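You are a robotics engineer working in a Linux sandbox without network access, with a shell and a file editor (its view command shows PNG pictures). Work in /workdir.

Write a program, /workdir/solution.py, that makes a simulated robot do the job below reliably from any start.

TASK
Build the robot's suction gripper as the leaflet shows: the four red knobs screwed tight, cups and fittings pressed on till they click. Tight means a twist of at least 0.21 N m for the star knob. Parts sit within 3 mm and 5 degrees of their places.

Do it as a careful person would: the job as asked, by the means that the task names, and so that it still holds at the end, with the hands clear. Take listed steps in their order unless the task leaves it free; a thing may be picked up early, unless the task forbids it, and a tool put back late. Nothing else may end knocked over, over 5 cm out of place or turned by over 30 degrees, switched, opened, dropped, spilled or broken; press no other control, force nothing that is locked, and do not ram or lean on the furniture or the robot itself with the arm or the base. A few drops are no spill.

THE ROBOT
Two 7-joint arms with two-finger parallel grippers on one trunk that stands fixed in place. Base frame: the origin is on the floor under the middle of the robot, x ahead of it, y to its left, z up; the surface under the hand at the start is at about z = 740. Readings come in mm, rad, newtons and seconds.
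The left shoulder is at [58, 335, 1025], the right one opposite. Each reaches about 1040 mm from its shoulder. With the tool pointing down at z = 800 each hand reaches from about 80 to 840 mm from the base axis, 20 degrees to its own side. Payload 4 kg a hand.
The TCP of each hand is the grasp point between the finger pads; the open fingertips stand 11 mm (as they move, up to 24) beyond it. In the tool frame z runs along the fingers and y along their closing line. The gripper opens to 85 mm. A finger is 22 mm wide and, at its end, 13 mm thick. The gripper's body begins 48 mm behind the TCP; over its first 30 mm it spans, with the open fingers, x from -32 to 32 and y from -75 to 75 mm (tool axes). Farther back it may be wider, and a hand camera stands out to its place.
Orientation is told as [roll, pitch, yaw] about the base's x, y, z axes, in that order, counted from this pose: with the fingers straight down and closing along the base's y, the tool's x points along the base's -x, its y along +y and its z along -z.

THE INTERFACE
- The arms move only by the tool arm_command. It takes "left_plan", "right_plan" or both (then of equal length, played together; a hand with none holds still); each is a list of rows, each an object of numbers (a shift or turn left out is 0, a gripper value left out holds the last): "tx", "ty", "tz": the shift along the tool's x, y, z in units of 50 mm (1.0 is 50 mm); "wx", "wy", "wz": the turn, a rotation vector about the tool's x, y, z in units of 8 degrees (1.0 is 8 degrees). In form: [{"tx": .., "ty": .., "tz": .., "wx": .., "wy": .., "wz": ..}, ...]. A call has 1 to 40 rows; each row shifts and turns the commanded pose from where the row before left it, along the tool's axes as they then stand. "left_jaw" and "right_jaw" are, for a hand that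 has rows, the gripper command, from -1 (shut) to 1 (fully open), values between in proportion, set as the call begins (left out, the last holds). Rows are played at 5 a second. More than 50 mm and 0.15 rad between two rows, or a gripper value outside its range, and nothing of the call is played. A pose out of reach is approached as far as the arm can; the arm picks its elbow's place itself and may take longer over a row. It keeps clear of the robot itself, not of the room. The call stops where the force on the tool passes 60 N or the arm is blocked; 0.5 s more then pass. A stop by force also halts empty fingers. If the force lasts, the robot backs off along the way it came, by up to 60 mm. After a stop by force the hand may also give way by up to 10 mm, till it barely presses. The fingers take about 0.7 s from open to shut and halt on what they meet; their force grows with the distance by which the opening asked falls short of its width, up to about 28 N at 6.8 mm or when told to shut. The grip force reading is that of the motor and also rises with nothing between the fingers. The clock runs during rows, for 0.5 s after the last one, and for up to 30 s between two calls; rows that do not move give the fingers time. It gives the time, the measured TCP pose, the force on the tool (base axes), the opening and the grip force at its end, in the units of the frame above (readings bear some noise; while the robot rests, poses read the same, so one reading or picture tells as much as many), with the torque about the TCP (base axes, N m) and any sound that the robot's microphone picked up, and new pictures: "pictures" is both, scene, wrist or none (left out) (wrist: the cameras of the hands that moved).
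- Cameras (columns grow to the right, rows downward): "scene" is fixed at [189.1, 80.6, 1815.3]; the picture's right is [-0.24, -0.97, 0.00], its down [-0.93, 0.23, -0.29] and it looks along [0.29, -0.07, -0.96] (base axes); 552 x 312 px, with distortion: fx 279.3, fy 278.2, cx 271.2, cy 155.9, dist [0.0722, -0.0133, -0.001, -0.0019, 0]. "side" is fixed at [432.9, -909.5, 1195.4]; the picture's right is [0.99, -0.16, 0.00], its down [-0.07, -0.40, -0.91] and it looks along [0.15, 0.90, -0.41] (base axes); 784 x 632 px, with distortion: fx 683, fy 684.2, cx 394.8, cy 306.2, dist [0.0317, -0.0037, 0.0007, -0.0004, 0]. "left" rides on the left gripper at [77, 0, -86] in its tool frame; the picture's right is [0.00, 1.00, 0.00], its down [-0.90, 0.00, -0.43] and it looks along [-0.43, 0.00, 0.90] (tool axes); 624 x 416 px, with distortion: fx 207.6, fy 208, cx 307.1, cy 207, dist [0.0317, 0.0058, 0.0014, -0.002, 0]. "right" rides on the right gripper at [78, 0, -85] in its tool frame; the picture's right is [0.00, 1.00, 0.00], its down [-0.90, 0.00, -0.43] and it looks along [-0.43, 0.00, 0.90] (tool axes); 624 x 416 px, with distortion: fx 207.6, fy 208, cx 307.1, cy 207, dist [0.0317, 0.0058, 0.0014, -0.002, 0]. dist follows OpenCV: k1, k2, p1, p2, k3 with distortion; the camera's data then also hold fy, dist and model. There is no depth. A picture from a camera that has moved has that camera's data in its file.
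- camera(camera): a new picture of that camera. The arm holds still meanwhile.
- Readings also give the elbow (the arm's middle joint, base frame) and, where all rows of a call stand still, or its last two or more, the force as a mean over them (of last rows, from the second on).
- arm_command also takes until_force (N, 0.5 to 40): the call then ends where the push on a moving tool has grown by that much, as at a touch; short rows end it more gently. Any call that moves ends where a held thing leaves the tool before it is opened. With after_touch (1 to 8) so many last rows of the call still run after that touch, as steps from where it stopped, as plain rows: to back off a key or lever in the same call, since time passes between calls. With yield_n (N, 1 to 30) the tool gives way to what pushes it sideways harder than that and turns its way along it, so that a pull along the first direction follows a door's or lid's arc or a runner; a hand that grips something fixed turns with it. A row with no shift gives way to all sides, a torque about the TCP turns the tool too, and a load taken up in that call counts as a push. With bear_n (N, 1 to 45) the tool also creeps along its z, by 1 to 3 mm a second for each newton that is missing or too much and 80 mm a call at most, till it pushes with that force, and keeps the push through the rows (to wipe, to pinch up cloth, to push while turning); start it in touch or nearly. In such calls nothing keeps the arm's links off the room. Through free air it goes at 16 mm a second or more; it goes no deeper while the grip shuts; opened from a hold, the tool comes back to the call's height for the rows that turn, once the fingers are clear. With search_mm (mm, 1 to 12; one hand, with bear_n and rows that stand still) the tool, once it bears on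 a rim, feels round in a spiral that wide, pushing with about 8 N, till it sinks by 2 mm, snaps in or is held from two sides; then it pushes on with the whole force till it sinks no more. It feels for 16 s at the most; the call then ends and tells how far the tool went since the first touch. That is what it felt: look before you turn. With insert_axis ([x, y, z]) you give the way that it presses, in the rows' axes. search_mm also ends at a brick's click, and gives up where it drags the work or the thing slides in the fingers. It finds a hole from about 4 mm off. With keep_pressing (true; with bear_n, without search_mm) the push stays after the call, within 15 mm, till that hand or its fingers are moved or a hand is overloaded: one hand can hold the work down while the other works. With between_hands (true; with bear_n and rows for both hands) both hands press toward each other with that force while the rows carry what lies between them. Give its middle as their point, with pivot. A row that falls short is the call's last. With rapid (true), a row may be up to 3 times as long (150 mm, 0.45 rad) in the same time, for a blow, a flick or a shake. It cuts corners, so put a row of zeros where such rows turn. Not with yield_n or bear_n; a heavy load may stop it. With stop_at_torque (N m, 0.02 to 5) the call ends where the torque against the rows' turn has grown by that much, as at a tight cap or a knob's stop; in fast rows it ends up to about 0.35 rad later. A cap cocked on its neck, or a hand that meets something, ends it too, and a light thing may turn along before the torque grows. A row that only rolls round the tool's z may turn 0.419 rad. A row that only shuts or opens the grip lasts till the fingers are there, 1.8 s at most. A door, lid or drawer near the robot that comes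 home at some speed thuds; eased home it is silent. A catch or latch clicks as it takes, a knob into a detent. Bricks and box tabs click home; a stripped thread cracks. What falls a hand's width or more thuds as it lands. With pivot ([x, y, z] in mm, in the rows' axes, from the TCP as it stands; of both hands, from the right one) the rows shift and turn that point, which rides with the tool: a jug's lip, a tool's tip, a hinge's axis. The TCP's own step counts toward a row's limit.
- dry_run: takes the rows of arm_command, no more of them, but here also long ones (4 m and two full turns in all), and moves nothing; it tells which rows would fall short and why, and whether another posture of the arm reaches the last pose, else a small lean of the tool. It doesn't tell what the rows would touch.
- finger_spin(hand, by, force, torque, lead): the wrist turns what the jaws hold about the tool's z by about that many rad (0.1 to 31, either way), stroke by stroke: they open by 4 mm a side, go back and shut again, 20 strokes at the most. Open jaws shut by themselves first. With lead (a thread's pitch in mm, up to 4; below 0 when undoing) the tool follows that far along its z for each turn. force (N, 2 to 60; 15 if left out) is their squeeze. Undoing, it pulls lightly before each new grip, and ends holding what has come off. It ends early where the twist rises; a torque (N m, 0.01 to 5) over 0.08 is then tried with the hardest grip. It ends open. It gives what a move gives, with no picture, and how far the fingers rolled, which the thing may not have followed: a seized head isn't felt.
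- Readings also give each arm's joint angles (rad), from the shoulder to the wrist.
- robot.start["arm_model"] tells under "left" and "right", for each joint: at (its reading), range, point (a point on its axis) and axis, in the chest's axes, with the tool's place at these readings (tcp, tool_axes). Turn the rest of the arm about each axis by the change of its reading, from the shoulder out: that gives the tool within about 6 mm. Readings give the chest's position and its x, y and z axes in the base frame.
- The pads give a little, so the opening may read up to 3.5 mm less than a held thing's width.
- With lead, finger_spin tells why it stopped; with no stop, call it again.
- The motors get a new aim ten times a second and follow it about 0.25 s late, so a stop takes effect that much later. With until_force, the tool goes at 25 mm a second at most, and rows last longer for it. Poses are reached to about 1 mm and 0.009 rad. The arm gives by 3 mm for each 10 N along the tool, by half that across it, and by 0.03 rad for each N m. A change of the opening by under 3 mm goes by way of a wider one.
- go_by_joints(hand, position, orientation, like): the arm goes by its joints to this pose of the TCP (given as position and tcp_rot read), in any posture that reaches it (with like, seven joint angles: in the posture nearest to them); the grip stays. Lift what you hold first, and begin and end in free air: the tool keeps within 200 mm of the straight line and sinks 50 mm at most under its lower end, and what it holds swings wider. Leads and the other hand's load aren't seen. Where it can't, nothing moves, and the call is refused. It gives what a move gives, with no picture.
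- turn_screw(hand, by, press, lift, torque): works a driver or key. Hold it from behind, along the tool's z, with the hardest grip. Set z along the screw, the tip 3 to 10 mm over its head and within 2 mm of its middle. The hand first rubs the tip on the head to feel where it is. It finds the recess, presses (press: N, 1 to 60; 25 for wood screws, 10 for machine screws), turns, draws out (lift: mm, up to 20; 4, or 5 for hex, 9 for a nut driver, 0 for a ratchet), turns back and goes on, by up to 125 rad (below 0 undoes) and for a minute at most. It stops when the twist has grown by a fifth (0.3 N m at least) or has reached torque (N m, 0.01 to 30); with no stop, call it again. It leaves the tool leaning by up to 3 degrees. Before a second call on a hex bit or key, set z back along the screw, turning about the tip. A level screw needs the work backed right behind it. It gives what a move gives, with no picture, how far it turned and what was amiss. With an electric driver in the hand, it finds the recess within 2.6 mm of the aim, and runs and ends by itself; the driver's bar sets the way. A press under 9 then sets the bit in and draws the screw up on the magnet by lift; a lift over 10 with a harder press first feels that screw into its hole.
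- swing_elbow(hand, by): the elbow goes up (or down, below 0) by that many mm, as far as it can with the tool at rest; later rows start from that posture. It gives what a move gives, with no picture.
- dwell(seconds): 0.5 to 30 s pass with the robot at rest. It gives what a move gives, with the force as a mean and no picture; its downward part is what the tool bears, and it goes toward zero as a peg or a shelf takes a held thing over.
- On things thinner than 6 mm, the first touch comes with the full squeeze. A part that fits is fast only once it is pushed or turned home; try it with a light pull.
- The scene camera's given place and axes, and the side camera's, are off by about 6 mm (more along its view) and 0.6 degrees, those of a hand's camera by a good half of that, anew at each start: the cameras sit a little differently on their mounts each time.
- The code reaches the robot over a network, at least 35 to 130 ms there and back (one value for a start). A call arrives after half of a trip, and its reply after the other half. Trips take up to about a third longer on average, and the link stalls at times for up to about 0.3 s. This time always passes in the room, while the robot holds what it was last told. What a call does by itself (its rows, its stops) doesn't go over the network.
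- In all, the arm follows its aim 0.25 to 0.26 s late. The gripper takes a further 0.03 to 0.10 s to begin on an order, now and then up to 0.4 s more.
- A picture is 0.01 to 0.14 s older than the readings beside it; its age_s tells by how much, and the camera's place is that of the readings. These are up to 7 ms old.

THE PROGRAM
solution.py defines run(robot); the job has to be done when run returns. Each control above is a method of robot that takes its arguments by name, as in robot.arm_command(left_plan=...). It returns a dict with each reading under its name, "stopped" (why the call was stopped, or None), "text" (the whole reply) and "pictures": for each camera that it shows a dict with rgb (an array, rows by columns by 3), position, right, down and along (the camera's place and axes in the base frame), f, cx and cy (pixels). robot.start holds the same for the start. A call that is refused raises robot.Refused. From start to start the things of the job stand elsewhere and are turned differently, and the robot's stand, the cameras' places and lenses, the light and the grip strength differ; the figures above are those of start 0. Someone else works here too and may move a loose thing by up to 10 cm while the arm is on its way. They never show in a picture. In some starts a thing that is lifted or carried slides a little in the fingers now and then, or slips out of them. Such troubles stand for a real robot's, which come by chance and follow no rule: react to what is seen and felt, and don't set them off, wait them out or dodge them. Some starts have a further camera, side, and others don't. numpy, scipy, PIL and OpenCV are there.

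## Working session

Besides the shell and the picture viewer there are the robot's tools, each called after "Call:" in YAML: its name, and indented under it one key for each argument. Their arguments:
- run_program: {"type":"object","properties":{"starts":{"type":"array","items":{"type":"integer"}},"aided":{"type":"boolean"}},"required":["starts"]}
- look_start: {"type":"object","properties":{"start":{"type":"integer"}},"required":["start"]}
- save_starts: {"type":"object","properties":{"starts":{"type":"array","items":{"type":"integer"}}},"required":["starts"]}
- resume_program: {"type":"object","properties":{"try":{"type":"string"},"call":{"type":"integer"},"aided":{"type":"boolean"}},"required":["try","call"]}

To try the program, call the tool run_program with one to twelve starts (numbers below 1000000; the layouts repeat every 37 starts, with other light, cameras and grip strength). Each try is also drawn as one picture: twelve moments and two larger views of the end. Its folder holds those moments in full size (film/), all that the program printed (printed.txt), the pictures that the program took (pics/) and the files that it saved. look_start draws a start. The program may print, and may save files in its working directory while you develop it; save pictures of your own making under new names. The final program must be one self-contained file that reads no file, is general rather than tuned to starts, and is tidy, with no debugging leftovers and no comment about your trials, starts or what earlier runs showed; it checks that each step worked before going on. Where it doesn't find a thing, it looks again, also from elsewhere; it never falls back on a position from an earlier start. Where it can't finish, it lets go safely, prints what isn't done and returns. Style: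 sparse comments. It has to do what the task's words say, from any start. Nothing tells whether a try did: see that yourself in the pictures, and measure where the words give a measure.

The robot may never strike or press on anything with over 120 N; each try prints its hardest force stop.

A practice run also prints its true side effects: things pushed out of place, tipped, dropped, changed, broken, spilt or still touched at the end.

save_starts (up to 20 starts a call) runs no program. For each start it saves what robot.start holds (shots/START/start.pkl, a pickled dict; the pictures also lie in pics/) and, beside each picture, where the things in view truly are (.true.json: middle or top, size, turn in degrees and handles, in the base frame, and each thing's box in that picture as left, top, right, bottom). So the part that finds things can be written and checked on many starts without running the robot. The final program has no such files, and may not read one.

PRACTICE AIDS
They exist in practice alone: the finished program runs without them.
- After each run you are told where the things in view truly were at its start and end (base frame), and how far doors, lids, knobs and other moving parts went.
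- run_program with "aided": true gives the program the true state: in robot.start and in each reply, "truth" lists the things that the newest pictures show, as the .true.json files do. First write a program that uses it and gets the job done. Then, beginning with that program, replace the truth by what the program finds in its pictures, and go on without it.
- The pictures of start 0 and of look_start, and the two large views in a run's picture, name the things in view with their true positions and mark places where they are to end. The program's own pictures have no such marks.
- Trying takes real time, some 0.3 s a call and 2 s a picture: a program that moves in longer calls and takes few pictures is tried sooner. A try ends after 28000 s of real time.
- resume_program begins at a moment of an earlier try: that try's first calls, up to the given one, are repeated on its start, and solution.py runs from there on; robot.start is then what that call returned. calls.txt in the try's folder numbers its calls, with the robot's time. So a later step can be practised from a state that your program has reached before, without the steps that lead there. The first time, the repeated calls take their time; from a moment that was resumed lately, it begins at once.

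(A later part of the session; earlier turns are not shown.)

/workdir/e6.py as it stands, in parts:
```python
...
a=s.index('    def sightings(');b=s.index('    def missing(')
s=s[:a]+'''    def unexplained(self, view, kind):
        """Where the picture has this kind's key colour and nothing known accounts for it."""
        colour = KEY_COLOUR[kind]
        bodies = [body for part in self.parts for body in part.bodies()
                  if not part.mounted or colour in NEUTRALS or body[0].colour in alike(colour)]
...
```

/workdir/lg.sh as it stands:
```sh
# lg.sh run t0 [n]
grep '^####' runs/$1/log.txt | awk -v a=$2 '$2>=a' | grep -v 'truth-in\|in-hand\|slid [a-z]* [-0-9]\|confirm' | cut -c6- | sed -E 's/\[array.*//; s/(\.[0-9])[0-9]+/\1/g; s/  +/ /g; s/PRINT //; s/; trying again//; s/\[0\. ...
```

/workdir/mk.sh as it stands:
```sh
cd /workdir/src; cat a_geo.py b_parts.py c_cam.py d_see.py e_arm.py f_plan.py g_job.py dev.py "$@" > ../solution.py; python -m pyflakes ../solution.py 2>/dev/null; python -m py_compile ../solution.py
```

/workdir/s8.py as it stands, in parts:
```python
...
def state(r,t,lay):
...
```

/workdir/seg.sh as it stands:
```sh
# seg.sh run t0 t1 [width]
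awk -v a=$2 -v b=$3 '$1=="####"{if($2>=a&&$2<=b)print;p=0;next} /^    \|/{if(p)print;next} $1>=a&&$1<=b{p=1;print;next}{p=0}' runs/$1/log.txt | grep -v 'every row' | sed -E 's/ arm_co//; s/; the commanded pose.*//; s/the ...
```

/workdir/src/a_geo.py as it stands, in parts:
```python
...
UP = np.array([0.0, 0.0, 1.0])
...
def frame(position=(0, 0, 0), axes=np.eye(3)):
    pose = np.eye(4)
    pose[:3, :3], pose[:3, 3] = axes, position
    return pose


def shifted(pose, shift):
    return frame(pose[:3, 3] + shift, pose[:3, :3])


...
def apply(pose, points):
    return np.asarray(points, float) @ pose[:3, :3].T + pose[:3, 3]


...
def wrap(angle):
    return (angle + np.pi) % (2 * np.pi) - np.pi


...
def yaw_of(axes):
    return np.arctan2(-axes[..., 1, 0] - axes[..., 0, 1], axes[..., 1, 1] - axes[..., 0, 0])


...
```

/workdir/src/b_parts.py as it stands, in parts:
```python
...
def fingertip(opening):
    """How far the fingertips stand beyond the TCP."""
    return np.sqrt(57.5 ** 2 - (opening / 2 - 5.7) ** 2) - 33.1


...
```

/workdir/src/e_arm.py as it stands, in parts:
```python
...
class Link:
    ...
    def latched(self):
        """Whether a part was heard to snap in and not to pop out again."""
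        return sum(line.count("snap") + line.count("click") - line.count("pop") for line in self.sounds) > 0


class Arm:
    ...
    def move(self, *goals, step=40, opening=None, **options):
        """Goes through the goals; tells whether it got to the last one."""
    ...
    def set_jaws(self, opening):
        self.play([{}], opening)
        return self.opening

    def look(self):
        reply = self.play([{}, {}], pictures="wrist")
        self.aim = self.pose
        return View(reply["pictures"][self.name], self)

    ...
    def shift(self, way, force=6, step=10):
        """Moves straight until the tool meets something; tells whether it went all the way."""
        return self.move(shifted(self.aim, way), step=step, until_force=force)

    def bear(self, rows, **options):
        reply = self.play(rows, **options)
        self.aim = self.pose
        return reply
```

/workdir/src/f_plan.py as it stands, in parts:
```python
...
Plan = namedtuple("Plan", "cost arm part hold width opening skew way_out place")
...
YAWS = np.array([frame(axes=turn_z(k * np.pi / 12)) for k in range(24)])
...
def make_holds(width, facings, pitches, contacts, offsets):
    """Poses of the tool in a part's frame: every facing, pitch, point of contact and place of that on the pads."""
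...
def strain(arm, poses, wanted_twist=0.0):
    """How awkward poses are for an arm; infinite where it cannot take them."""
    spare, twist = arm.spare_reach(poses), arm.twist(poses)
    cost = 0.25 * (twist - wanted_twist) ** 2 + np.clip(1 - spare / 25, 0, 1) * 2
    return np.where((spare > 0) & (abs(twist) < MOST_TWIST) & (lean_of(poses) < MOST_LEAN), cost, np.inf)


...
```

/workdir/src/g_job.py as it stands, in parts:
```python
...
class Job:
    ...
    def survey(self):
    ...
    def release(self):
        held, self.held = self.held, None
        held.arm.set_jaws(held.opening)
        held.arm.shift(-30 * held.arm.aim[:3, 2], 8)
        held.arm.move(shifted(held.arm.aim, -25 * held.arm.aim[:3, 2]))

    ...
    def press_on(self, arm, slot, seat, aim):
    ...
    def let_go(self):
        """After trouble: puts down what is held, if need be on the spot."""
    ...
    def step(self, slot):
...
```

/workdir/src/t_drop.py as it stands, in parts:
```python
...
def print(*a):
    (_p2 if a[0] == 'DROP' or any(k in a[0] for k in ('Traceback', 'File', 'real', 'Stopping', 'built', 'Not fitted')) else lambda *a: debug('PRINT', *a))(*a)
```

```bash
cd /workdir; sh seg.sh 026_start149 108 184 190
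```

```text
108.0 l n22 {} p[411.5,396.6,861.4] r[-0.003,0.0,-1.571] F[0.0,0.5,-0.8] Tz0.0 w24.1 v13
109.0 l n2 {'pictures': 'wrist'} p[411.6,396.6,861.2] r[-0.003,0.0,-1.571] F[-0.2,-0.5,-1.3] Tz0.0 w24.1 v13
#### 109 slid ejector 3493 0.0 [ 9.6  9.6 10.9 11.2 13.7 13.1]
#### 109 truth-in-hand (tool axes) [ 1.03 -0.56  0.2 ]
110.5 l n3 {'until_force': 5} p[409.3,399.5,851.0] r[0.002,-0.007,-1.571] F[-0.6,0.2,0.1] Tz-0.03 w24.1 v14
111.3 l n1 {'until_force': 5} p[409.5,399.6,847.5] r[0.0,-0.007,-1.571] F[-0.4,0.6,-1.2] Tz-0.02 w24.1 v14
112.2 l n1 {'until_force': 5} p[409.2,399.5,844.5] r[0.002,-0.007,-1.571] F[-0.4,0.2,-0.9] Tz0.0 w24.1 v14
113.0 l n1 {} p[410.0,399.4,844.3] r[0.0,-0.007,-1.571] F[-1.2,0.1,0.0] Tz0.02 w24.1 v14
114.3 l n5 {'until_force': 5} p[410.6,398.4,841.3] r[0.002,-0.007,-1.571] F[-0.3,0.7,-0.3] Tz0.0 w24.1 v14
    | stopped in row 4 : TOUCH
#### 114 touch [ 0.61 -0.19  7.8 ] [-0.3  0.7 -0.3]
117.2 l n6 {'bear_n': 22,'search_mm': 4} p[410.0,397.6,833.6] r[0.002,-0.005,-1.565] F[1.2,-1.3,-1.4] Tz-0.03 w24.1 v14
    | the left tool went since the first touch: [-0.2,-0.4,-0.8]
    | heard: snap
    | stopped in row 6 : it sank and bears again,or is held from two sides
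#### 117 press [ 0.01 -0.99  0.1 ] ['heard: snap']
118.2 l n1 {'left_jaw': -0.11} p[410.0,397.6,833.6] r[0.0,-0.005,-1.565] F[0.3,0.1,-0.3] Tz-0.04 w38.0 v14
120.0 l n3 {'until_force': 8} p[409.5,398.7,863.8] r[0.002,-0.005,-1.565] F[0.3,1.0,0.1] Tz0.01 w38.0 v14
120.9 l n1 {} p[410.8,397.3,888.9] r[0.002,-0.005,-1.565] F[-0.5,0.4,0.8] Tz-0.02 w38.0 v14
121.9 l n2 {'pictures': 'wrist'} p[410.0,396.9,889.3] r[0.0,-0.005,-1.565] F[0.7,-1.2,1.1] Tz0.0 w38.0 v14
#### 122 mounted ejector 0.93 1.00
#### 122 step silencer silencer [  86.75 -111.18   19.  ] blocked 0
128.5 l n28 {} p[497.1,290.8,843.8] r[-0.001,-0.001,1.831] F[0.3,-0.2,0.3] Tz0.0 w38.0 v15
#### 128 pick silencer left cost 2.5 lean 0 [0. 0. 0.]
129.5 l n1 {'left_jaw': -0.27} p[497.1,290.9,844.0] r[-0.001,-0.001,1.831] F[-0.7,0.5,0.1] Tz-0.01 w31.2 v15
130.5 l n2 {'pictures': 'wrist'} p[497.0,290.9,844.0] r[-0.001,-0.001,1.831] F[0.2,-0.3,0.0] Tz-0.02 w31.2 v15
#### 130 confirm silencer 0.80 1.00
132.1 l n1 {} p[497.6,287.6,828.4] r[-0.001,-0.001,1.831] F[-0.6,0.3,0.7] Tz0.06 w31.2 v16
134.7 l n5 {'until_force': 6} p[498.1,287.0,780.2] r[-0.001,-0.001,1.831] F[0.0,-0.2,-0.6] Tz0.0 w31.2 v16
135.7 l n1 {'left_jaw': -1.0} p[498.6,287.4,780.1] r[0.005,0.004,1.831] F[0.0,0.2,0.0] Tz0.03 w16.7 v16
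136.7 l n2 {'pictures': 'wrist'} p[498.5,287.4,780.2] r[0.005,0.002,1.831] F[0.1,-0.2,-0.4] Tz0.01 w16.7 v16
#### 137 in-hand silencer match 0.89 [-0.33 -0.   -0.  ] miss [-1.66  0.93  0.77]
138.5 l n2 {'until_force': 8} p[497.9,289.1,799.8] r[0.005,0.004,1.831] F[0.0,1.0,0.2] Tz0.0 w16.7 v17
142.7 l n17 {} p[409.7,383.6,898.3] r[0.0,-0.002,-3.138] F[0.0,-0.1,-0.3] Tz-0.05 w16.7 v17
143.7 l n2 {'pictures': 'wrist'} p[409.8,383.5,898.3] r[0.0,-0.002,-3.138] F[0.4,-0.6,0.8] Tz-0.01 w16.7 v17
#### 144 slid silencer 891 0.0 [ 5.1  5.1 12.  13.9 16.6 14.5]
#### 144 truth-in-hand (tool axes) [-0.84 -0.41  0.1 ]
145.1 l n2 {'until_force': 5} p[412.3,381.4,890.7] r[0.0,-0.002,-3.138] F[-0.2,0.6,-1.1] Tz0.02 w16.7 v18
145.9 l n1 {'until_force': 5} p[412.5,381.2,888.1] r[0.0,-0.002,-3.138] F[-0.2,-0.1,0.1] Tz-0.02 w16.7 v18
146.7 l n1 {'until_force': 5} p[412.1,381.1,884.9] r[0.0,-0.002,-3.138] F[-0.1,-0.3,-0.3] Tz0.03 w16.7 v18
147.5 l n1 {} p[412.2,381.5,883.6] r[0.0,-0.002,-3.138] F[0.6,0.3,-0.1] Tz-0.03 w16.7 v18
148.7 l n3 {'until_force': 3} p[411.6,380.6,880.6] r[-0.002,0.0,-3.138] F[0.3,1.2,0.1] Tz0.05 w16.7 v18
    | stopped in row 3 : TOUCH
#### 149 touch [-0.38 -1.23  9.4 ] [0.3 1.2 0.1]
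149.5 l n1 {} p[411.4,380.7,883.8] r[0.0,0.0,-3.138] F[0.2,0.6,-0.1] Tz0.0 w16.7 v18
150.3 l n1 {} p[413.3,380.6,883.6] r[0.0,-0.002,-3.138] F[-0.2,-0.6,-0.5] Tz-0.05 w16.7 v18
151.5 l n3 {'until_force': 3} p[412.1,380.3,880.6] r[-0.002,0.0,-3.138] F[0.0,0.6,0.6] Tz-0.01 w16.7 v18
    | stopped in row 3 : TOUCH
#### 152 touch [ 0.12 -1.53  9.4 ] [0.  0.6 0.6]
152.3 l n1 {} p[412.8,379.1,883.9] r[0.0,-0.002,-3.138] F[-0.6,0.3,-0.9] Tz0.02 w16.7 v18
153.1 l n1 {} p[412.0,381.8,883.9] r[0.0,0.0,-3.138] F[-1.5,-0.5,-0.2] Tz0.0 w16.7 v18
154.3 l n3 {'until_force': 3} p[412.8,381.8,875.6] r[0.0,-0.002,-3.138] F[1.4,-0.8,-0.4] Tz0.02 w16.7 v18
#### 154 touch [ 0.82 -0.03  4.4 ] [ 1.4 -0.8 -0.4]
155.3 l n1 {'left_jaw': -0.27} p[412.8,381.9,875.6] r[0.0,-0.002,-3.138] F[-0.4,0.0,1.2] Tz-0.01 w30.8 v18
157.4 l n4 {'until_force': 8} p[412.0,382.7,910.6] r[0.0,0.0,-3.138] F[-0.3,-0.1,-0.1] Tz-0.02 w30.8 v18
158.7 l n1 {'left_jaw': -1.0} p[409.7,381.6,905.3] r[0.0,0.0,-3.138] F[-0.1,0.7,0.6] Tz0.03 w0.0 v18
159.5 l n1 {'left_jaw': -1.0} p[409.8,381.6,905.4] r[0.0,0.0,-3.138] F[-0.1,-0.5,0.4] Tz0.01 w0.0 v18
161.2 l n5 {'until_force': 4} p[410.4,380.6,894.1] r[0.0,-0.002,-3.138] F[0.4,0.0,0.2] Tz-0.02 w0.0 v18
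    | heard: snap
    | stopped in row 5 : TOUCH
#### 161 push [ 0.54 -1.33  0.98] [0.4 0.  0.2] ['heard: snap']
162.3 l n2 {'until_force': 6} p[410.4,381.9,906.6] r[0.0,0.0,-3.138] F[-0.3,-0.5,0.0] Tz0.0 w0.0 v18
163.5 l n1 {'left_jaw': -0.27} p[410.6,381.7,906.4] r[0.0,0.0,-3.138] F[0.3,-0.3,0.4] Tz-0.03 w30.9 v18
165.3 l n3 {'until_force': 8} p[410.8,381.0,937.1] r[0.0,0.002,-3.138] F[0.1,1.3,0.2] Tz-0.03 w30.9 v18
166.2 l n1 {} p[411.2,379.7,963.3] r[0.0,0.002,-3.138] F[1.0,0.5,-1.0] Tz-0.03 w30.9 v18
167.2 l n2 {'pictures': 'wrist'} p[411.1,379.8,962.8] r[0.0,0.0,-3.138] F[-0.8,0.7,0.4] Tz0.01 w30.9 v18
#### 167 mounted silencer 0.97 0.53
168.6 l n2 {'left_jaw': -0.27} p[409.2,384.4,920.3] r[0.0,-0.001,-3.138] F[0.5,-0.7,-0.5] Tz0.01 w30.9 v19
170.2 l n5 {} p[409.1,383.7,868.2] r[0.0,-0.002,3.136] F[-1.0,0.0,0.1] Tz-0.03 w30.9 v19
171.2 l n1 {'left_jaw': -1.0} p[409.1,382.8,868.7] r[0.004,-0.002,3.136] F[0.4,-3.4,0.4] Tz0.02 w16.7 v19
    | heard: pop
172.0 l n1 {} p[408.9,382.8,870.5] r[0.005,-0.002,3.136] F[0.2,-3.2,-1.6] Tz0.02 w16.7 v19
172.8 l n1 {} p[409.2,382.9,871.4] r[0.005,-0.004,3.136] F[-1.2,-2.2,-2.0] Tz-0.01 w16.7 v19
173.6 l n1 {} p[409.3,382.5,872.7] r[0.002,-0.002,3.136] F[-0.5,-1.7,-1.6] Tz-0.04 w16.7 v19
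174.5 l n1 {} p[409.1,382.6,874.6] r[0.004,0.0,3.136] F[0.6,-0.7,0.2] Tz-0.01 w16.7 v19
175.3 l n1 {} p[408.6,382.7,876.6] r[0.002,-0.002,3.138] F[-0.5,-0.5,-0.6] Tz-0.02 w16.7 v19
176.1 l n1 {} p[409.0,382.8,877.5] r[0.0,-0.002,3.136] F[-1.5,-0.8,-0.6] Tz0.0 w16.7 v19
176.9 l n1 {} p[408.9,382.9,879.4] r[0.0,-0.002,3.136] F[0.0,-0.2,-0.4] Tz-0.04 w16.7 v19
177.7 l n1 {} p[408.9,382.9,880.3] r[0.0,-0.002,3.136] F[-1.0,-1.0,-1.2] Tz0.02 w16.7 v19
178.5 l n1 {} p[408.6,382.8,884.8] r[0.0,-0.002,3.136] F[0.7,-0.8,-0.1] Tz-0.01 w16.7 v19
179.5 l n2 {'pictures': 'wrist'} p[408.5,382.7,884.3] r[0.0,-0.002,3.136] F[-0.1,0.0,-0.7] Tz-0.01 w16.7 v19
180.6 l n1 {} p[410.4,382.4,884.5] r[-0.005,0.006,-3.136] F[0.3,0.5,-0.1] Tz-0.03 w16.7 v20
182.2 l n6 {'until_force': 5} p[410.8,382.0,877.7] r[-0.005,0.004,-3.136] F[0.3,-0.3,0.0] Tz-0.01 w16.7 v20
    | stopped in row 5 : TOUCH
#### 182 touch [0.79 0.07 7.37] [ 0.3 -0.3  0. ]
184.0 l n6 {'bear_n': 12} p[411.6,382.1,877.4] r[-0.005,0.002,-3.137] F[-2.5,-0.9,9.1] Tz0.0 w16.7 v20
```

```bash
cd /workdir; cat src/f_plan.py
```

```text
# ---------------------------------------------------------------- planning

Plan = namedtuple("Plan", "cost arm part hold width opening skew way_out place")
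Stroke = namedtuple("Stroke", "plan poses")

# For a grip from above: the width, the height at which the pads meet the part, and how far behind the fingertips.
GRIPS = {"boom": (22, 13, 5), "knob": (27, 15, 7), "cup": (39.5, 29, 18), "filter": (28, 21, 12),
         "ejector": (24, 21, 10), "silencer": (17, 27, 12), "sensor": (19, 32, 13)}
ALONG = {"boom": (-27, -8, 12), "ejector": (0, -14, 14)}
MOST_TWIST, MOST_LEAN, STROKE, APPROACH = 2.45, 1.24, 4 * np.pi / 3, 65.0
YAWS = np.array([frame(axes=turn_z(k * np.pi / 12)) for k in range(24)])
ON_SIDE = frame(axes=turn([np.pi / 2, 0, 0])) @ YAWS[::12]
RISE = UP * np.array([0, 10, 20, 32, 45, 60, 80])[:, None]


class Slot:
    """Where a part belongs: on the hub or on another slot's part. It first touches entry mm higher."""

    def __init__(self, kind, base, position, entry, yaw=0.0):
        self.kind, self.base, self.entry, self.part = kind, base, entry, None
        self.offset = frame(position, turn_z(yaw))

    @property
    def pose(self):
        base = self.base
        if isinstance(base, Slot):
            base = base.part.pose if base.part else base.pose
        return base @ self.offset

    def bodies(self):
        return [(solid, self.pose) for solid in SHAPES[self.kind]]


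def leaflet_steps(hub):
    booms = [Slot("boom", hub, heading(a) * (STUD_RADIUS + 37) + UP * PLATE_TOP, 24, a) for a in DIAGONALS]
    knobs = [Slot("knob", hub, heading(a) * STUD_RADIUS + UP * 82, 2) for a in DIAGONALS]
    cups = [Slot("cup", boom, (38, 0, 21), 10) for boom in booms]
    ejector = Slot("ejector", hub, (0, 0, PLATE_TOP), 9, -np.pi / 2)
    return booms + knobs + cups + [Slot("filter", hub, (60, 0, PLATE_TOP), 11), ejector,
                                   Slot("silencer", ejector, (18, 0, 31), 10), Slot("sensor", hub, (-60, 0, PLATE_TOP), 10)]


def make_holds(width, facings, pitches, contacts, offsets):
    """Poses of the tool in a part's frame: every facing, pitch, point of contact and place of that on the pads."""
    axes = facings[:, None, :3, :3] @ turn(np.outer(pitches, [0, 1, 0])) @ TOOL_DOWN
    on_pad = np.array([(side, 0, fingertip(width) - depth) for side, depth in offsets])
    holds = np.tile(np.eye(4), (len(facings), len(pitches), len(contacts), len(offsets), 1, 1))
    holds[..., :3, :3] = axes[:, :, None, None]
    holds[..., :3, 3] = np.array(contacts, float)[:, None] - np.einsum("fpij,oj->fpoi", axes, on_pad)[:, :, None]
    return holds.reshape(-1, 4, 4)


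def faces(kind):
    """The ways to clasp a part: width, frames whose y is the closing line, and points of contact."""
    width = GRIPS[kind][0]
    if kind == "boom":
        return [(width, YAWS[::12], [(x, 0, z) for x in (-46, -25, 0, 25, 46) for z in (5, 11)]),
                (16, ON_SIDE, [(x, y, 8) for x in (-40, -15, 10) for y in (-5, 5)])]
    if kind == "ejector":
        return [(width, YAWS[::12], [(x, 0, z) for x in (-22, 0, 22) for z in (7, 15, 24)]),
                (60, YAWS[6::12], [(0, y, z) for y in (-4, 4) for z in (10, 20)])]
    heights = {"knob": (9.5, 13, 17), "cup": (29,), "filter": (9, 21, 37), "silencer": (9, 20, 32), "sensor": (10, 24, 39)}
    other = (18, YAWS, [(0, 0, 3), (0, 0, 6)]) if kind == "cup" else (2 * MIDDLES[kind][2], ON_SIDE, [MIDDLES[kind]])
    return [(width, YAWS, [(0, 0, z) for z in heights[kind]]), other]


def swept_hand(width, opening):
    shut = hand_balls(width)
    return np.vstack([hand_balls(opening), shut[shut[:, 2] > 10]])


def least_gap(poses, ways, balls, bodies, cap=8.0, floor=TABLE):
    """The least gap over each pose shifted by each of the ways."""
    moved = np.repeat(np.reshape(poses, (-1, 1, 4, 4)), np.shape(ways)[-2], 1)
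    moved[..., :3, 3] += ways
    return gaps(moved, balls, bodies, cap, floor).reshape(moved.shape[:2]).min(1)


def backwards(poses, distances):
    return -poses[..., None, :3, 2] * np.array(distances)[:, None]


def lean_of(poses):
    return np.arccos(np.clip(-poses[..., 2, 2], -1, 1))


def strain(arm, poses, wanted_twist=0.0):
    """How awkward poses are for an arm; infinite where it cannot take them."""
    spare, twist = arm.spare_reach(poses), arm.twist(poses)
    cost = 0.25 * (twist - wanted_twist) ** 2 + np.clip(1 - spare / 25, 0, 1) * 2
    return np.where((spare > 0) & (abs(twist) < MOST_TWIST) & (lean_of(poses) < MOST_LEAN), cost, np.inf)


def crowding(gap):
    return np.where(gap > 2.5, np.maximum(7 - gap, 0) * 0.5, np.inf)


def direct_plans(part, slot, arms, bodies):
    """Ways to take an upright part from above straight to its slot, the best first."""
    kind = part.kind
    if not part.upright or part.level > TABLE or least_gap(part.pose, RISE[1:], part_balls(kind), bodies)[0] < 4:
        return []
    width, height, depth = GRIPS[kind]
    balls, symmetric, alongs = swept_hand(width, width + 14), kind not in OBLONG, ALONG.get(kind, [0])
    facings = YAWS[::1 if kind in ROUND else 2 if symmetric else 12]
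    plans = []
    for pitch, along in itertools.product([0] if kind == "knob" else [0, -0.2, 0.2, -0.4, 0.4, -0.6, 0.6], alongs):
        if plans and min(plan.cost for plan in plans) < 2.5 + 6 * abs(pitch):
            break
        holds = make_holds(width, facings, [pitch], [(along, 0, height)], [(0, depth)])
        places = slot.pose @ (YAWS @ holds[0] if symmetric else holds)
        costs = []
        for poses, wanted in ((part.pose @ holds, 0.0), (places, STROKE / 2 * (kind == "knob"))):
            cost = np.array([strain(arm, poses, wanted) for arm in arms])
            usable = np.isfinite(cost).any(0)
            if usable.any():
                ways = np.concatenate([backwards(poses[usable], RISE[1:, 2]), np.tile(RISE, (usable.sum(), 1, 1))], 1)
                cost[:, usable] += crowding(least_gap(poses[usable], ways[:, -7 if pitch == 0 else 0:], balls, bodies))
            costs.append(cost)
        if kind == "knob":
            costs[0] += 1.5 * (np.arange(len(holds)) % 2)
        for arm, pick, place in zip(arms, *costs):
            for i in np.argsort(pick)[:4]:
                j = place.argmin() if symmetric else i
                cost = pick[i] + place[j] + 6 * abs(pitch) + 0.6 * (along != alongs[0])
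                if np.isfinite(cost):
                    plans.append(Plan(cost, arm, part, holds[i], width, width + 14, 0.0, 0 * UP, places[j] @ inverse(holds[i])))
    return sorted(plans, key=lambda plan: plan.cost)


def disorder(kind, axes):
    """How many times a part with these axes has to be turned over before it stands upright."""
    up = axes[..., 2, :3]
    return np.where(up[..., 2] > 0.9, 0, np.where((up[..., 2] < -0.6) | ((kind == "boom") & (abs(up[..., 1]) > 0.7)), 2, 1))


def grip_pose(part, hold, skew):
    """Where the tool grips; with a skew it is turned about the vertical, and the part turns as the jaws shut."""
    tool = part.pose @ hold
    turned = frame(axes=turn_z(skew)) @ tool
    turned[..., 3] += (tool - turned) @ [0, 0, 12, 1]
    return turned


def loose_plans(part, arms, bodies):
    """Ways to take a part at any tilt of the hand: first to turn it nearer to upright, then to move it as it lies."""
    now = disorder(part.kind, part.pose)
    return (turning_plans(part, arms, bodies, now - 1) if now else []) + turning_plans(part, arms, bodies, now)


def turning_options(part, arms, bodies, goal):
    """Grips that are free, and from which the part can be set down with no more disorder than the goal."""
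    kind = part.kind
    as_it_lies = 0 < disorder(kind, part.pose) == goal
    skews = (0, 0.45, -0.45, 0.85, -0.85) if kind == "boom" or as_it_lies and abs(part.pose[2, 2]) < 0.7 else (0,)
    for width, facings, contacts in faces(kind):
        holds = make_holds(width, facings, np.radians(np.arange(-180, 180, 10)), contacts, [(0, 10), (0, 4), (-7, 4), (7, 4)])
        base = np.tile([0, 0.5, 1, 1], len(holds) // 4) + 0.01 * length(holds[:, :3, 3] - MIDDLES[kind])
        if kind == "cup" and width < 20:
            base[gaps(holds, hand_balls(width + 2), Part(kind, np.eye(4)).bodies(), 1.0, -np.inf) < 0] = np.inf
        upright = np.repeat(facings, len(holds) // len(facings), 0).transpose(0, 2, 1)
        rests = [frame(axes=turn([0, tilt, 0])) @ upright for tilt in (0, np.pi / 2, -np.pi / 2)]
        for rest, skew in itertools.product([np.tile(part.pose, (len(holds), 1, 1))] if as_it_lies else rests, skews):
            rest[:, 2, 3] = TABLE - (SKINS[kind] @ rest[:, 2, :3].T).min(0)
            poses, places = grip_pose(part, holds, skew), rest @ holds
            cost = base + 1.5 * (lean_of(poses) ** 2 + lean_of(places) ** 2) + 8 * abs(skew) + 10 * abs(poses[:, 2, 1])
            cost[(disorder(kind, rest) > goal) | (lean_of(places) > MOST_LEAN)] = np.inf
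            before = poses @ frame(-UP * APPROACH)
            costs = np.array([cost + np.where(arm.spare_reach(before) > 0, strain(arm, poses), np.inf) for arm in arms])
            opening = min(width + 10 - part.daring * 1.6 + (60 if kind == "boom" else 40) * abs(skew), 85)
            balls, usable = swept_hand(width, opening), np.flatnonzero(np.isfinite(costs).any(0))
            usable = usable[gaps(places[usable], balls, []) > (1 if goal else 3)]
            for some in (balls[::9], balls):
                usable = usable[gaps(poses[usable], some, bodies, cap=3.0) + part.daring > 2.5]
            for (arm, cost), i in itertools.product(zip(arms, costs), usable):
                if np.isfinite(cost[i]):
                    yield Plan(cost[i], arm, part, holds[i], width, opening, skew, None, resting(kind, rest[i, :3, :3], 0, 0))


def turning_plans(part, arms, bodies, goal, most=20):
    plans = []
    for plan in sorted(turning_options(part, arms, bodies, goal), key=lambda plan: plan.cost)[:15 * most]:
        if len(plans) >= 6 and plan.cost > min(other.cost for other in plans) + 0.5 or len(plans) >= most:
            break
        tool = grip_pose(part, plan.hold, plan.skew)
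        gap = least_gap(tool, backwards(tool, (0, 12, 25, 45, 70)), swept_hand(plan.width, plan.opening), bodies)[0]
        cost = plan.cost + crowding(gap + part.daring)
        way = way_out(plan, bodies) if np.isfinite(cost) else None
        if way is not None:
            plans.append(plan._replace(cost=float(cost), way_out=way))
    return sorted(plans, key=lambda plan: plan.cost)[:8]


def loaded_hand(kind, hold, width):
    return np.vstack([hand_balls(width), part_balls(kind, inverse(hold))])


def way_out(plan, bodies):
    """The level shift that takes a held part to where it can be lifted."""
    part = plan.part
    tools = [shifted(grip_pose(part, plan.hold, plan.skew * share), UP * 2.5) for share in (0, 0.5, 1)]
    swing = gaps(tools, part_balls(part.kind, inverse(plan.hold)), bodies, cap=0.0)
    if swing.min() < swing[0] - 3 - part.daring:
        return None
    tool, balls = tools[-1], loaded_hand(part.kind, plan.hold, plan.width)
    least = min(gaps(tool, balls, bodies)[0], 2.0) - 0.8 - part.daring
    if least_gap(tool, RISE[1:], balls, bodies)[0] > (3 - part.daring if part.level == TABLE else least):
        return 0 * UP
    for far in (20, 35, 50, 70, 100):
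        ways = YAWS[:, :3, 0] * far
        ends = np.array([shifted(tool, way) for way in ways])
        room = least_gap(ends, RISE[1:], balls, bodies, 10.0) + np.minimum(plan.arm.spare_reach(ends), 0)
        for i in np.argsort(-room)[:6]:
            if room[i] > 7 and least_gap(tool, np.linspace(0 * UP, ways[i], 12), balls, bodies)[0] > least:
                return ways[i]
    return None


def rake_strokes(part, booms, arms, hub, bodies_without):
    """Ways to draw a part from under the plate with the side of a boom that is held by one end."""
    local = apply(inverse(hub), part.middle)
    axis = abs(local[:2]).argmax()
    outward = hub[:3, axis] * np.sign(local[axis])
    need = max(PLATE_HALF + 30 - abs(local[axis]), 25)
    skin = apply(part.pose, SKINS[part.kind])
    options = []
    for end, pitch, facing in itertools.product((1, -1), (0, -0.25, 0.25, -0.5, 0.5, -0.75, 0.75), YAWS[::12]):
        hold = make_holds(22, facing[None], [pitch], [(44 * end, 0, 12)], [(0, 6)])[0]
        for angle, overlap, side in itertools.product(np.arange(-1.0, 1.01, 0.125), (14, 7), (1, -1)):
            push = turn_z(angle) @ outward
            ahead = np.cross(UP, push) * side
            back = ((skin - part.middle) @ push).min() - 11 - 3
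            start = frame((*(part.middle + push * back - ahead * (55 - overlap))[:2], TABLE), turn_z(bearing(ahead * -end))) @ hold
            entry = next(far for far in range(20, 400, 10)
                         if abs(apply(inverse(hub), part.middle + push * back + ahead * (overlap - far))[:2]).max() > PLATE_HALF + 22)
            poses = np.array([shifted(start, -ahead * entry), start, shifted(start, push * (need / np.cos(angle) + 3))])
            for arm in arms:
                cost = strain(arm, poses).max() + 3 * angle ** 2 + 3 * abs(pitch) + (overlap < 10) + (end < 0)
                if np.isfinite(cost):
                    options += [(cost + 0.15 * height, arm, hold, frame(UP * height) @ poses) for height in (4, 9, 13.7)]
    strokes, picks = [], {}
    for cost, arm, hold, poses in sorted(options, key=SCORE):
        if (arm, id(hold)) not in picks:
            costs = [strain(arm, boom.pose @ hold)
                     + crowding(least_gap(boom.pose @ hold, RISE, swept_hand(22, 36), bodies_without(boom))[0])
                     + crowding(least_gap(boom.pose, RISE[1:], part_balls("boom"), bodies_without(boom))[0]) for boom in booms]
            picks[arm, id(hold)] = booms[np.argmin(costs)] if booms and np.isfinite(min(costs)) else None
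        boom = picks[arm, id(hold)]
        if boom is None:
            continue
        bodies, balls = bodies_without(boom, part), loaded_hand("boom", hold, 22)
        first, start, last = poses[:, :3, 3]
        ways = np.vstack([np.linspace(first, start, 9), np.linspace(start, last, 6), first + RISE]) - start
        others = [body for body in bodies if body[0] not in HUB_TOP + HUB_FOOT]
        if (gaps(poses[1], balls, bodies, cap=4.0)[0] > 2.2 and least_gap(poses[1], ways, balls, bodies)[0] > 2.2
                and least_gap(poses[1], ways, balls, others, floor=0)[0] > 6 - part.daring
                and least_gap(poses[1], ways[:9], balls, part.bodies())[0] > 1.5
                and least_gap(part.pose, UP * 9 + np.linspace(0 * UP, last - start, 5), part_balls(part.kind),
                              [body for body in bodies if body[0] not in HUB_TOP])[0] > 1):
            strokes.append(Stroke(Plan(cost, arm, boom, hold, 22, 36, 0.0, 0 * UP, resting("boom", np.eye(3), 0, 0)), poses))
            if len(strokes) == 4:
                break
    return strokes


def free_places(world, slots, arms, plan, slot, avoid):
    """Clear places, the nearest first, where a held part can be set down; at first only such as suit its next move."""
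    arm, part, kind = plan.arm, plan.part, plan.part.kind
    bodies = world.bodies(part) + [body for later in slots if not later.part for body in later.bodies()]
    turns = disorder(kind, plan.place)
    x, y = np.mgrid[TABLE_NEAR:TABLE_FAR:25, -TABLE_SIDE:TABLE_SIDE:25].reshape(2, -1)
    spots = apply(world.hub, np.stack([x, y, 0 * x + 12], 1))
    radius = length((SKINS[kind] - MIDDLES[kind])[:, :2]).max()
    room = distances(spots, bodies, cap=200.0) - radius
    usable = world.on_table(spots, radius + 35) & (room > 32) & (np.hypot(x, y) > 215 + radius)
    cost = length(spots - arm.pose[:3, 3]) + 0.4 * np.hypot(x, y) + 5 * np.maximum((130 if turns else 60) - room, 0)
    cost += 1000 * ~world.on_table(spots, radius + 80) * bool(turns) - 2 * distances(spots, world.leaflet_bodies(), cap=130.0 + radius)
    above = np.array([frame(spot, TOOL_DOWN) for spot in spots])
    cost -= 2 * np.minimum(np.max([other.spare_reach(above) for other in arms], 0), 40)
    for other in avoid:
        cost += 1000 * (length(spots - other.middle) < 230 + radius)
    balls, tried, spare = swept_hand(plan.width, plan.opening), [part.middle] * bool(turns or part.moves > 1), []

    def suits(place):
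        if turns:
            return len(turning_plans(Part(kind, place), arms, world.bodies(part), turns - 1, most=3)) == 3
        return slot is None or any(other.cost < 9 for other in direct_plans(Part(kind, place), slot, arms, world.bodies(part)))

    for spot in spots[usable][np.argsort(cost[usable])]:
        if len(spare) > 100 or any(length(spot - other) < 60 for other in tried):
            continue
        places = frame((*spot[:2], 0)) @ YAWS @ resting(kind, plan.place[:3, :3], 0, 0)
        tools = places @ plan.hold
        costs = strain(arm, tools)
        order = [i for i in np.argsort(costs + 0.3 * wrap(yaw_of(tools) - yaw_of(arm.pose)) ** 2) if costs[i] < 4]
        for i in order[:21:3] if turns or kind in OBLONG else order[:3]:
            ways = np.vstack([backwards(tools[i], (0, 25, 50)), RISE[2::2]])
            if least_gap(tools[i], ways, balls, bodies, 14.0)[0] >= min(gaps(tools[i], balls, [])[0], 12) - 0.1:
                tried.append(spot)
                if suits(places[i]):
                    yield places[i]
                    break
                spare.append(places[i])
    yield from spare


def routes(arm, goal, balls, bodies, hub):
    """Clear ways from the arm's aim to a goal, the lowest first: up, across and down."""
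    start = arm.aim

    def gap(first, *goals):
        poses = np.array(arm.path(goals, 12, 0.1, first))
        return gaps(poses, balls, bodies).min() if arm.spare_reach(poses).min() > min(arm.spare_reach(start), 0) - 12 else -np.inf

    leave, arrive = np.minimum(gaps([start, goal], balls, bodies), 2.5) - 2
    if gap(start, goal) > 14:
        yield [goal]
    middle = apply(inverse(hub), (start[:3, 3] + goal[:3, 3]) / 2)
    for lift in (0, 25, 50, 80, 120, 170, 230, 290):
        z = min(max(start[2, 3], goal[2, 3]) + lift, TABLE + 380)
        up, over = arm.within_reach(at_height(start, z)), arm.within_reach(at_height(goal, z))
        if gap(start, up) > leave and gap(over, goal) > arrive:
            spot = apply(hub, (middle[0] - 130, middle[1], z - TABLE))
            detour = frame(spot, tool_axes(arm.easy_yaw(spot) + (arm.twist(up) + arm.twist(over)) / 2))
            straightened = [frame(pose[:3, 3], tool_axes(yaw_of(pose))) for pose in (up, over) if lean_of(pose) > 0.3]
            for between in ([], [detour], straightened)[:3 if straightened else 2]:
                across = [arm.within_reach(pose) for pose in between] + [over]
                if gap(up, *across) > 14:
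                    yield [up, *across, goal]


def visibility(arm, poses, points, hub):
    """How well the hand's camera would show each point from each pose of the tool, from 0 to 1."""
    cameras = poses @ arm.mount
    local = (points - cameras[:, None, :3, 3]) @ cameras[:, :3, :3]
    u, v = np.moveaxis(arm.lens.project(local, np.eye(4)).astype(int), -1, 0)
    clear = grow(np.pad(arm.lens.hand, 1, constant_values=1), 18) == 0
    seen = clear[np.clip(v, 0, len(clear) - 1), np.clip(u, 0, clear.shape[1] - 1)] & (local[..., 2] > 60)
    eyes, points = apply(inverse(hub), cameras[:, :3, 3])[:, None], apply(inverse(hub), points)
    for z in (PLATE_UNDER, PLATE_TOP):
        crossing = points + (eyes - points) * ((z - points[:, 2]) / (eyes[..., 2] - points[:, 2]))[..., None]
        seen &= (abs(crossing[..., :2]).max(-1) > PLATE_HALF + 2) | (points[:, 2] > z)
    return seen * np.clip(1.5 - length(local) / 380, 0.05, 1)


def in_sight(eye, points, world):
    """Which points are not hidden from an eye by the parts that are fitted."""
    ways = (eye - points) / length(eye - points)[:, None]
    samples = points + ways * np.arange(14, 150, 9.0)[:, None, None]
    bodies = [body for part in world.parts if part.mounted for body in part.bodies()]
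    return distances(samples.reshape(-1, 3), bodies, cap=3.0).reshape(samples.shape[:2]).min(0) > 2


def viewpoints(arm, points, weights, world, random, earlier=None):
    """Poses of the tool with their worth for a look at the weighted points, from another side than an earlier eye."""
    count = 1500
    focus = points[random.choice(len(points), count, p=weights / weights.sum())]
    azimuth, zenith = random.uniform(-np.pi, np.pi, count), random.uniform(0.45, 1.15, count)
    outward = np.stack([np.cos(azimuth), np.sin(azimuth), 0 * azimuth], 1)
    sight = outward * np.sin(zenith)[:, None] + UP * np.cos(zenith)[:, None]
    lean = np.maximum(zenith - random.uniform(0.3, 0.9, count), 0)
    poses = np.tile(np.eye(4), (count, 1, 1))
    poses[:, :3, :3] = tool_axes((azimuth + np.pi + random.uniform(-0.9, 0.9, count))[:, None], np.cross(UP, outward) * lean[:, None])
    poses[:, :3, 3] = focus + sight * random.uniform(160, 340, (count, 1)) - poses[:, :3, :3] @ arm.mount[:3, 3]
    worth = np.exp(-0.05 * strain(arm, poses) - 0.15 * lean - length(poses[:, :3, 3] - arm.aim[:3, 3]) / 4000)
    if earlier is not None:
        worth *= np.minimum(length(sight - (earlier - focus) / length(earlier - focus)[:, None]), 0.9) ** 2
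    usable = np.flatnonzero(worth)[:400]
    usable = usable[gaps(poses[usable], hand_balls(85), world.bodies(), cap=25.0) > 22]
    chief = np.argsort(-weights)[:500]
    poses, shown = poses[usable], visibility(arm, poses[usable], points[chief], world.hub) * weights[chief] * worth[usable, None]
    choices = [(shown[i] @ in_sight((poses[i] @ arm.mount)[:3, 3], points[chief], world), arm, poses[i])
               for i in np.argsort(-shown.sum(1))[:40]]
    return [choice for choice in sorted(choices, key=SCORE, reverse=True)[:5] if choice[0] > 0]
```

```bash
cd /workdir; cat > src/t_sil2.py <<'EOF'
def _build(self):
    self.survey(); self.slots = self.slots[13:15]
    for slot in self.slots:
        for _ in range(12):
            if slot.part: break
            try: self.step(slot)
            except Trouble as t: print(t); self.let_go()
    es, slot = self.slots; part = slot.part; out = [' '.join(self.link.sounds)]
    arm = next(a for a in self.arms if not a.parked)
    def ej():
        self.look(arm); return [np.round(t['centre'], 1).tolist()[2] for k in ('ejector', 'silencer') for t in self.link.state['truth'] if k in t['name']]
    def say(s):
        out.append(s + ' ' + ' '.join(self.link.sounds)); self.link.sounds.clear()
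    out.append(str(ej()))
    hold = make_holds(17, YAWS[:1], [0], [(0, 0, 27)], [(0, 12)])[0]
    hold = min(YAWS @ hold, key=lambda h: abs(wrap(yaw_of(slot.pose @ h) - yaw_of(arm.aim))))
    seat = slot.pose @ hold
    self.link.sounds.clear()
    arm.move(shifted(seat, UP * 50), opening=31); arm.move(seat, step=10); arm.set_jaws(0)
    self.held = Plan(0, arm, part, hold, 17, 31, 0, 0 * UP, slot.pose)
    arm.move(shifted(seat, UP * 5), step=1.5); say('pull' + str(ej()))
    arm.move(seat, step=2); say('back'); self.release(); out.append(str(ej()))
    # a: fingertips on the ejector
    holds = make_holds(24, YAWS[::12], [0], [(-13, 0, 21)], [(0, 10)])
    hold = min(holds, key=lambda h: strain(arm, es.pose @ h))
    seat = es.pose @ hold
    home = frame(apply(es.pose, (-13, 0, 31 + fingertip(0))), seat[:3, :3])
    arm.move(shifted(home, UP * 70)); arm.set_jaws(0); arm.move(shifted(home, UP * 8), step=10)
    arm.move(shifted(home, -UP * 3), step=3, until_force=4); say('tip4')
    arm.bear([{}] * 6, bear_n=20); say('tip20')
    arm.shift(UP * 12); arm.set_jaws(38); out.append(str(ej()))
    # b: grip it
    for lift in (4, 14, 50):
        arm.move(seat, step=10, until_force=6); arm.set_jaws(0); say('grip')
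        self.held = Plan(0, arm, es.part, hold, 24, 38, 0, 0 * UP, es.pose)
        arm.move(shifted(seat, UP * lift), step=5); say(f'lift{lift}')
        try: self.press_on(arm, es, seat, seat)
        except Trouble as t: out.append(str(t))
        ok = self.link.latched(); say('press')
        self.release(); say(str(ej()))
        if ok: break
    print(' | '.join(out).replace('heard: ', ''))
Job.build = _build
EOF
sh mk.sh t_sil2.py
```

```text
(no output)
```

Call:
run_program:
  starts: [156,160,162]
  aided: true

```text
start 156: the program ran to its end; ended at 279 s after 153 calls; force stops 0; side effects: none; picture: runs/027_start156/film.png
truly, at the start (base frame, mm): gripper boom middle [494.0, 301.0, 755.0], turned 48.0 degrees; gripper boom middle [634.0, 319.0, 755.0], turned 3.0 degrees; gripper boom middle [732.0, 230.0, 755.0], turned -123.0 degrees; gripper boom middle [705.0, 427.0, 755.0], turned -51.0 degrees; star knob middle [474.0, -5.0, 750.0], turned 26.0 degrees; bellows cup middle [442.0, -201.0, 755.0], turned -158.0 degrees; star knob middle [602.0, 206.0, 750.0], turned 176.0 degrees; bellows cup middle [683.0, -470.0, 755.0], turned -145.0 degrees; star knob middle [396.0, 188.0, 750.0], turned -81.0 degrees; bellows cup middle [592.0, -221.0, 755.0], turned 23.0 degrees; star knob middle [558.0, 136.0, 750.0], turned 49.0 degrees; bellows cup middle [435.0, -115.0, 755.0], turned 172.0 degrees; vacuum filter middle [680.0, -373.0, 761.0], turned 30.0 degrees; vacuum ejector middle [409.0, -337.0, 760.0], turned -163.0 degrees; exhaust silencer middle [626.0, -126.0, 759.0], turned 135.0 degrees; panel sensor middle [536.0, -354.0, 763.0], turned -83.0 degrees
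truly, at the end (base frame, mm): gripper boom middle [494.0, 301.0, 755.0], turned 48.0 degrees; gripper boom middle [634.0, 319.0, 755.0], turned 3.0 degrees; gripper boom middle [732.0, 230.0, 755.0], turned -123.0 degrees; gripper boom middle [705.0, 427.0, 755.0], turned -51.0 degrees; star knob middle [474.0, -5.0, 750.0], turned 26.0 degrees; bellows cup middle [442.0, -201.0, 755.0], turned -158.0 degrees; star knob middle [602.0, 206.0, 750.0], turned 176.0 degrees; bellows cup middle [683.0, -470.0, 755.0], turned -145.0 degrees; star knob middle [396.0, 188.0, 750.0], turned -81.0 degrees; bellows cup middle [592.0, -221.0, 755.0], turned 23.0 degrees; star knob middle [558.0, 136.0, 750.0], turned 49.0 degrees; bellows cup middle [435.0, -115.0, 755.0], turned 172.0 degrees; vacuum filter middle [680.0, -373.0, 761.0], turned 30.0 degrees; vacuum ejector middle [560.0, 0.0, 821.0], turned -90.0 degrees; exhaust silencer middle [560.0, -18.0, 851.0], turned 101.0 degrees; panel sensor middle [536.0, -354.0, 763.0], turned -83.0 degrees
the silencer slid in the fingers
snap | [821.0, 851.0] | pull[826.0, 856.0] pop | back  | [822.0, 852.0] | tip4 snap | tip20  | [821.0, 851.0] | grip  | lift4 pop | press snap | [821.0, 851.0] 
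The gripper is built.
real 327 sim 279 cpu 37

start 160: the program ran to its end; ended at 243 s after 123 calls; force stops 0; side effects: none; picture: runs/027_start160/film.png
truly, at the start (base frame, mm): gripper boom middle [630.0, 108.0, 755.0], turned -51.0 degrees; gripper boom middle [515.0, 68.0, 755.0], turned -36.0 degrees; gripper boom middle [512.0, 294.0, 755.0], turned -132.0 degrees; gripper boom middle [676.0, 242.0, 755.0], turned -53.0 degrees; star knob middle [424.0, 286.0, 750.0], turned -155.0 degrees; bellows cup middle [637.0, -253.0, 755.0], turned -24.0 degrees; star knob middle [534.0, 181.0, 750.0], turned 78.0 degrees; bellows cup middle [747.0, -135.0, 755.0], turned -37.0 degrees; star knob middle [761.0, 230.0, 750.0], turned 68.0 degrees; bellows cup middle [435.0, -52.0, 755.0], turned 130.0 degrees; star knob middle [399.0, 131.0, 750.0], turned -13.0 degrees; bellows cup middle [751.0, 28.0, 755.0], turned 46.0 degrees; vacuum filter middle [620.0, -194.0, 761.0], turned -99.0 degrees; vacuum ejector middle [465.0, -265.0, 760.0], turned -163.0 degrees; exhaust silencer middle [747.0, -312.0, 759.0], turned -48.0 degrees; panel sensor middle [419.0, -423.0, 763.0], turned 79.0 degrees
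truly, at the end (base frame, mm): gripper boom middle [630.0, 108.0, 755.0], turned -51.0 degrees; gripper boom middle [515.0, 68.0, 755.0], turned -36.0 degrees; gripper boom middle [512.0, 294.0, 755.0], turned -132.0 degrees; gripper boom middle [676.0, 242.0, 755.0], turned -53.0 degrees; star knob middle [424.0, 286.0, 750.0], turned -155.0 degrees; bellows cup middle [637.0, -253.0, 755.0], turned -24.0 degrees; star knob middle [534.0, 181.0, 750.0], turned 78.0 degrees; bellows cup middle [747.0, -135.0, 755.0], turned -37.0 degrees; star knob middle [761.0, 230.0, 750.0], turned 68.0 degrees; bellows cup middle [435.0, -52.0, 755.0], turned 130.0 degrees; star knob middle [399.0, 131.0, 750.0], turned -13.0 degrees; bellows cup middle [751.0, 28.0, 755.0], turned 46.0 degrees; vacuum filter middle [620.0, -194.0, 761.0], turned -99.0 degrees; vacuum ejector middle [560.0, -50.0, 821.0], turned -90.0 degrees; exhaust silencer middle [560.0, -68.0, 851.0], turned -30.0 degrees; panel sensor middle [419.0, -423.0, 763.0], turned 79.0 degrees
the ejector is not as it was
snap | [821.0, 851.0] | pull[824.0, 855.0] pop | back  | [822.0, 852.0] | tip4 snap | tip20  | [821.0, 851.0] | grip  | lift4 pop | press snap | [821.0, 851.0] 
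The gripper is built.
real 294 sim 243 cpu 37

start 162: the program ran to its end; ended at 244 s after 122 calls; force stops 0; side effects: none; picture: runs/027_start162/film.png
truly, at the start (base frame, mm): gripper boom middle [474.0, 255.0, 755.0], turned 83.0 degrees; gripper boom middle [379.0, 160.0, 755.0], turned 160.0 degrees; gripper boom middle [579.0, 361.0, 755.0], turned -85.0 degrees; gripper boom middle [571.0, 221.0, 755.0], turned -90.0 degrees; star knob middle [311.0, 36.0, 750.0], turned -177.0 degrees; bellows cup middle [403.0, 23.0, 755.0], turned 50.0 degrees; star knob middle [502.0, 123.0, 750.0], turned -84.0 degrees; bellows cup middle [467.0, -124.0, 755.0], turned -72.0 degrees; star knob middle [664.0, 156.0, 750.0], turned -125.0 degrees; bellows cup middle [707.0, 28.0, 755.0], turned 114.0 degrees; star knob middle [385.0, 345.0, 750.0], turned 174.0 degrees; bellows cup middle [618.0, 94.0, 755.0], turned 0.0 degrees; vacuum filter middle [395.0, -58.0, 761.0], turned -5.0 degrees; vacuum ejector middle [585.0, -330.0, 760.0], turned 16.0 degrees; exhaust silencer middle [404.0, 97.0, 759.0], turned 164.0 degrees; panel sensor middle [549.0, -174.0, 763.0], turned 25.0 degrees
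truly, at the end (base frame, mm): gripper boom middle [474.0, 255.0, 755.0], turned 83.0 degrees; gripper boom middle [379.0, 160.0, 755.0], turned 160.0 degrees; gripper boom middle [579.0, 361.0, 755.0], turned -85.0 degrees; gripper boom middle [571.0, 221.0, 755.0], turned -90.0 degrees; star knob middle [311.0, 36.0, 750.0], turned -177.0 degrees; bellows cup middle [403.0, 23.0, 755.0], turned 50.0 degrees; star knob middle [502.0, 123.0, 750.0], turned -84.0 degrees; bellows cup middle [467.0, -124.0, 755.0], turned -72.0 degrees; star knob middle [664.0, 156.0, 750.0], turned -125.0 degrees; bellows cup middle [707.0, 28.0, 755.0], turned 114.0 degrees; star knob middle [385.0, 345.0, 750.0], turned 174.0 degrees; bellows cup middle [618.0, 94.0, 755.0], turned 0.0 degrees; vacuum filter middle [395.0, -58.0, 761.0], turned -5.0 degrees; vacuum ejector middle [510.0, 0.0, 821.0], turned -90.0 degrees; exhaust silencer middle [510.0, -18.0, 851.0], turned -123.0 degrees; panel sensor middle [549.0, -174.0, 763.0], turned 25.0 degrees
the ejector is not as it was
snap | [821.0, 851.0] | pull[826.0, 857.0] pop | back  | [822.0, 852.0] | tip4 snap | tip20  | [821.0, 851.0] | grip  | lift4 pop | press snap | [821.0, 851.0] 
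The gripper is built.
real 297 sim 244 cpu 36
```

```bash
cd /workdir; cat runs/02*/log.txt | grep -h 'heard' | sort | uniq -c | sort -rn | head -20; sh lg.sh 027_start160 0 12; grep -h "confirm ejector\|settle" runs/027_start16[02]/log.txt | cut -c1-200
```

```text
    227     | heard: snap
     45     | heard: thud
     17     | heard: pop
      6     | heard: snap, pop
      5     | heard: thud, thud
      4     | heard: thud, thud, thud
      1 #### 988 press [-0.8   2.12  0.3 ] ['heard: snap']
      1 #### 955 press [ 0.    0.76 -0.19] ['heard: snap']
      1 #### 292 push [0.69 0.56 1.08] [-0.7  0.1  0.7] ['heard: snap']
      1 #### 2855 press [-3.34  0.59  0.8 ] ['heard: snap, pop']
      1 #### 2854 press [-6.24  0.79  2.1 ] ['heard: snap, pop']
      1 #### 258 press [ 0.01  1.66 -0.33] ['heard: snap']
      1 #### 232 push [0.61 0.41 0.98] [0.3 0.1 0.5] ['heard: snap']
      1 #### 230 push [0.64 0.09 1.08] [ 0.1 -0.3  0.8] ['heard: snap']
      1 #### 2135 press [-1.53  0.25 -0.41] ['heard: snap']
      1 #### 2103 press [ 0.45 -0.41 -0.1 ] ['heard: snap']
      1 #### 207 push [-0.56  1.89  0.98] [0.3 0.2 1.8] ['heard: snap']
      1 #### 2066 press [ 0.07 -0.3   0.4 ] ['heard: snap']
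      1 #### 2037 press [ 0.92 -0.31  0.01] ['heard: snap']
      1 #### 202 push [0.27 0.73 0.98] [-0.2 -0.7  0.4] ['heard: snap']
103 > ejector [-94.2 -217.0 20.5] blocked 0
132 pick ejector right cost 1.2 lean 0 
136 ejector is not as it was
136 > ejector [-96.6 -215.1 20.5] blocked 0
137 pick ejector right cost 0.2 lean 0 
157 touch [0.4 -0.6 8.] [-0.6 -1.1 1.2]
160 press [-0.0 -1.2 -0.1] ['heard: snap']
165 mounted ejector 0.9 1.0
165 > silencer [187.7 -262.4 19.] blocked 0
168 pick silencer right cost 0.0 lean 0 
186 touch [-0.1 -0.3 4.3] [2. 1.5 -0.2]
193 push [-0.3 -0.4 1.0] [0. -0.3 0.7] ['heard: snap']
#### 136 confirm ejector 0.92 1.00
#### 139 confirm ejector 0.92 1.00
#### 134 confirm ejector 0.93 1.00
#### 137 confirm ejector 0.93 1.00
```

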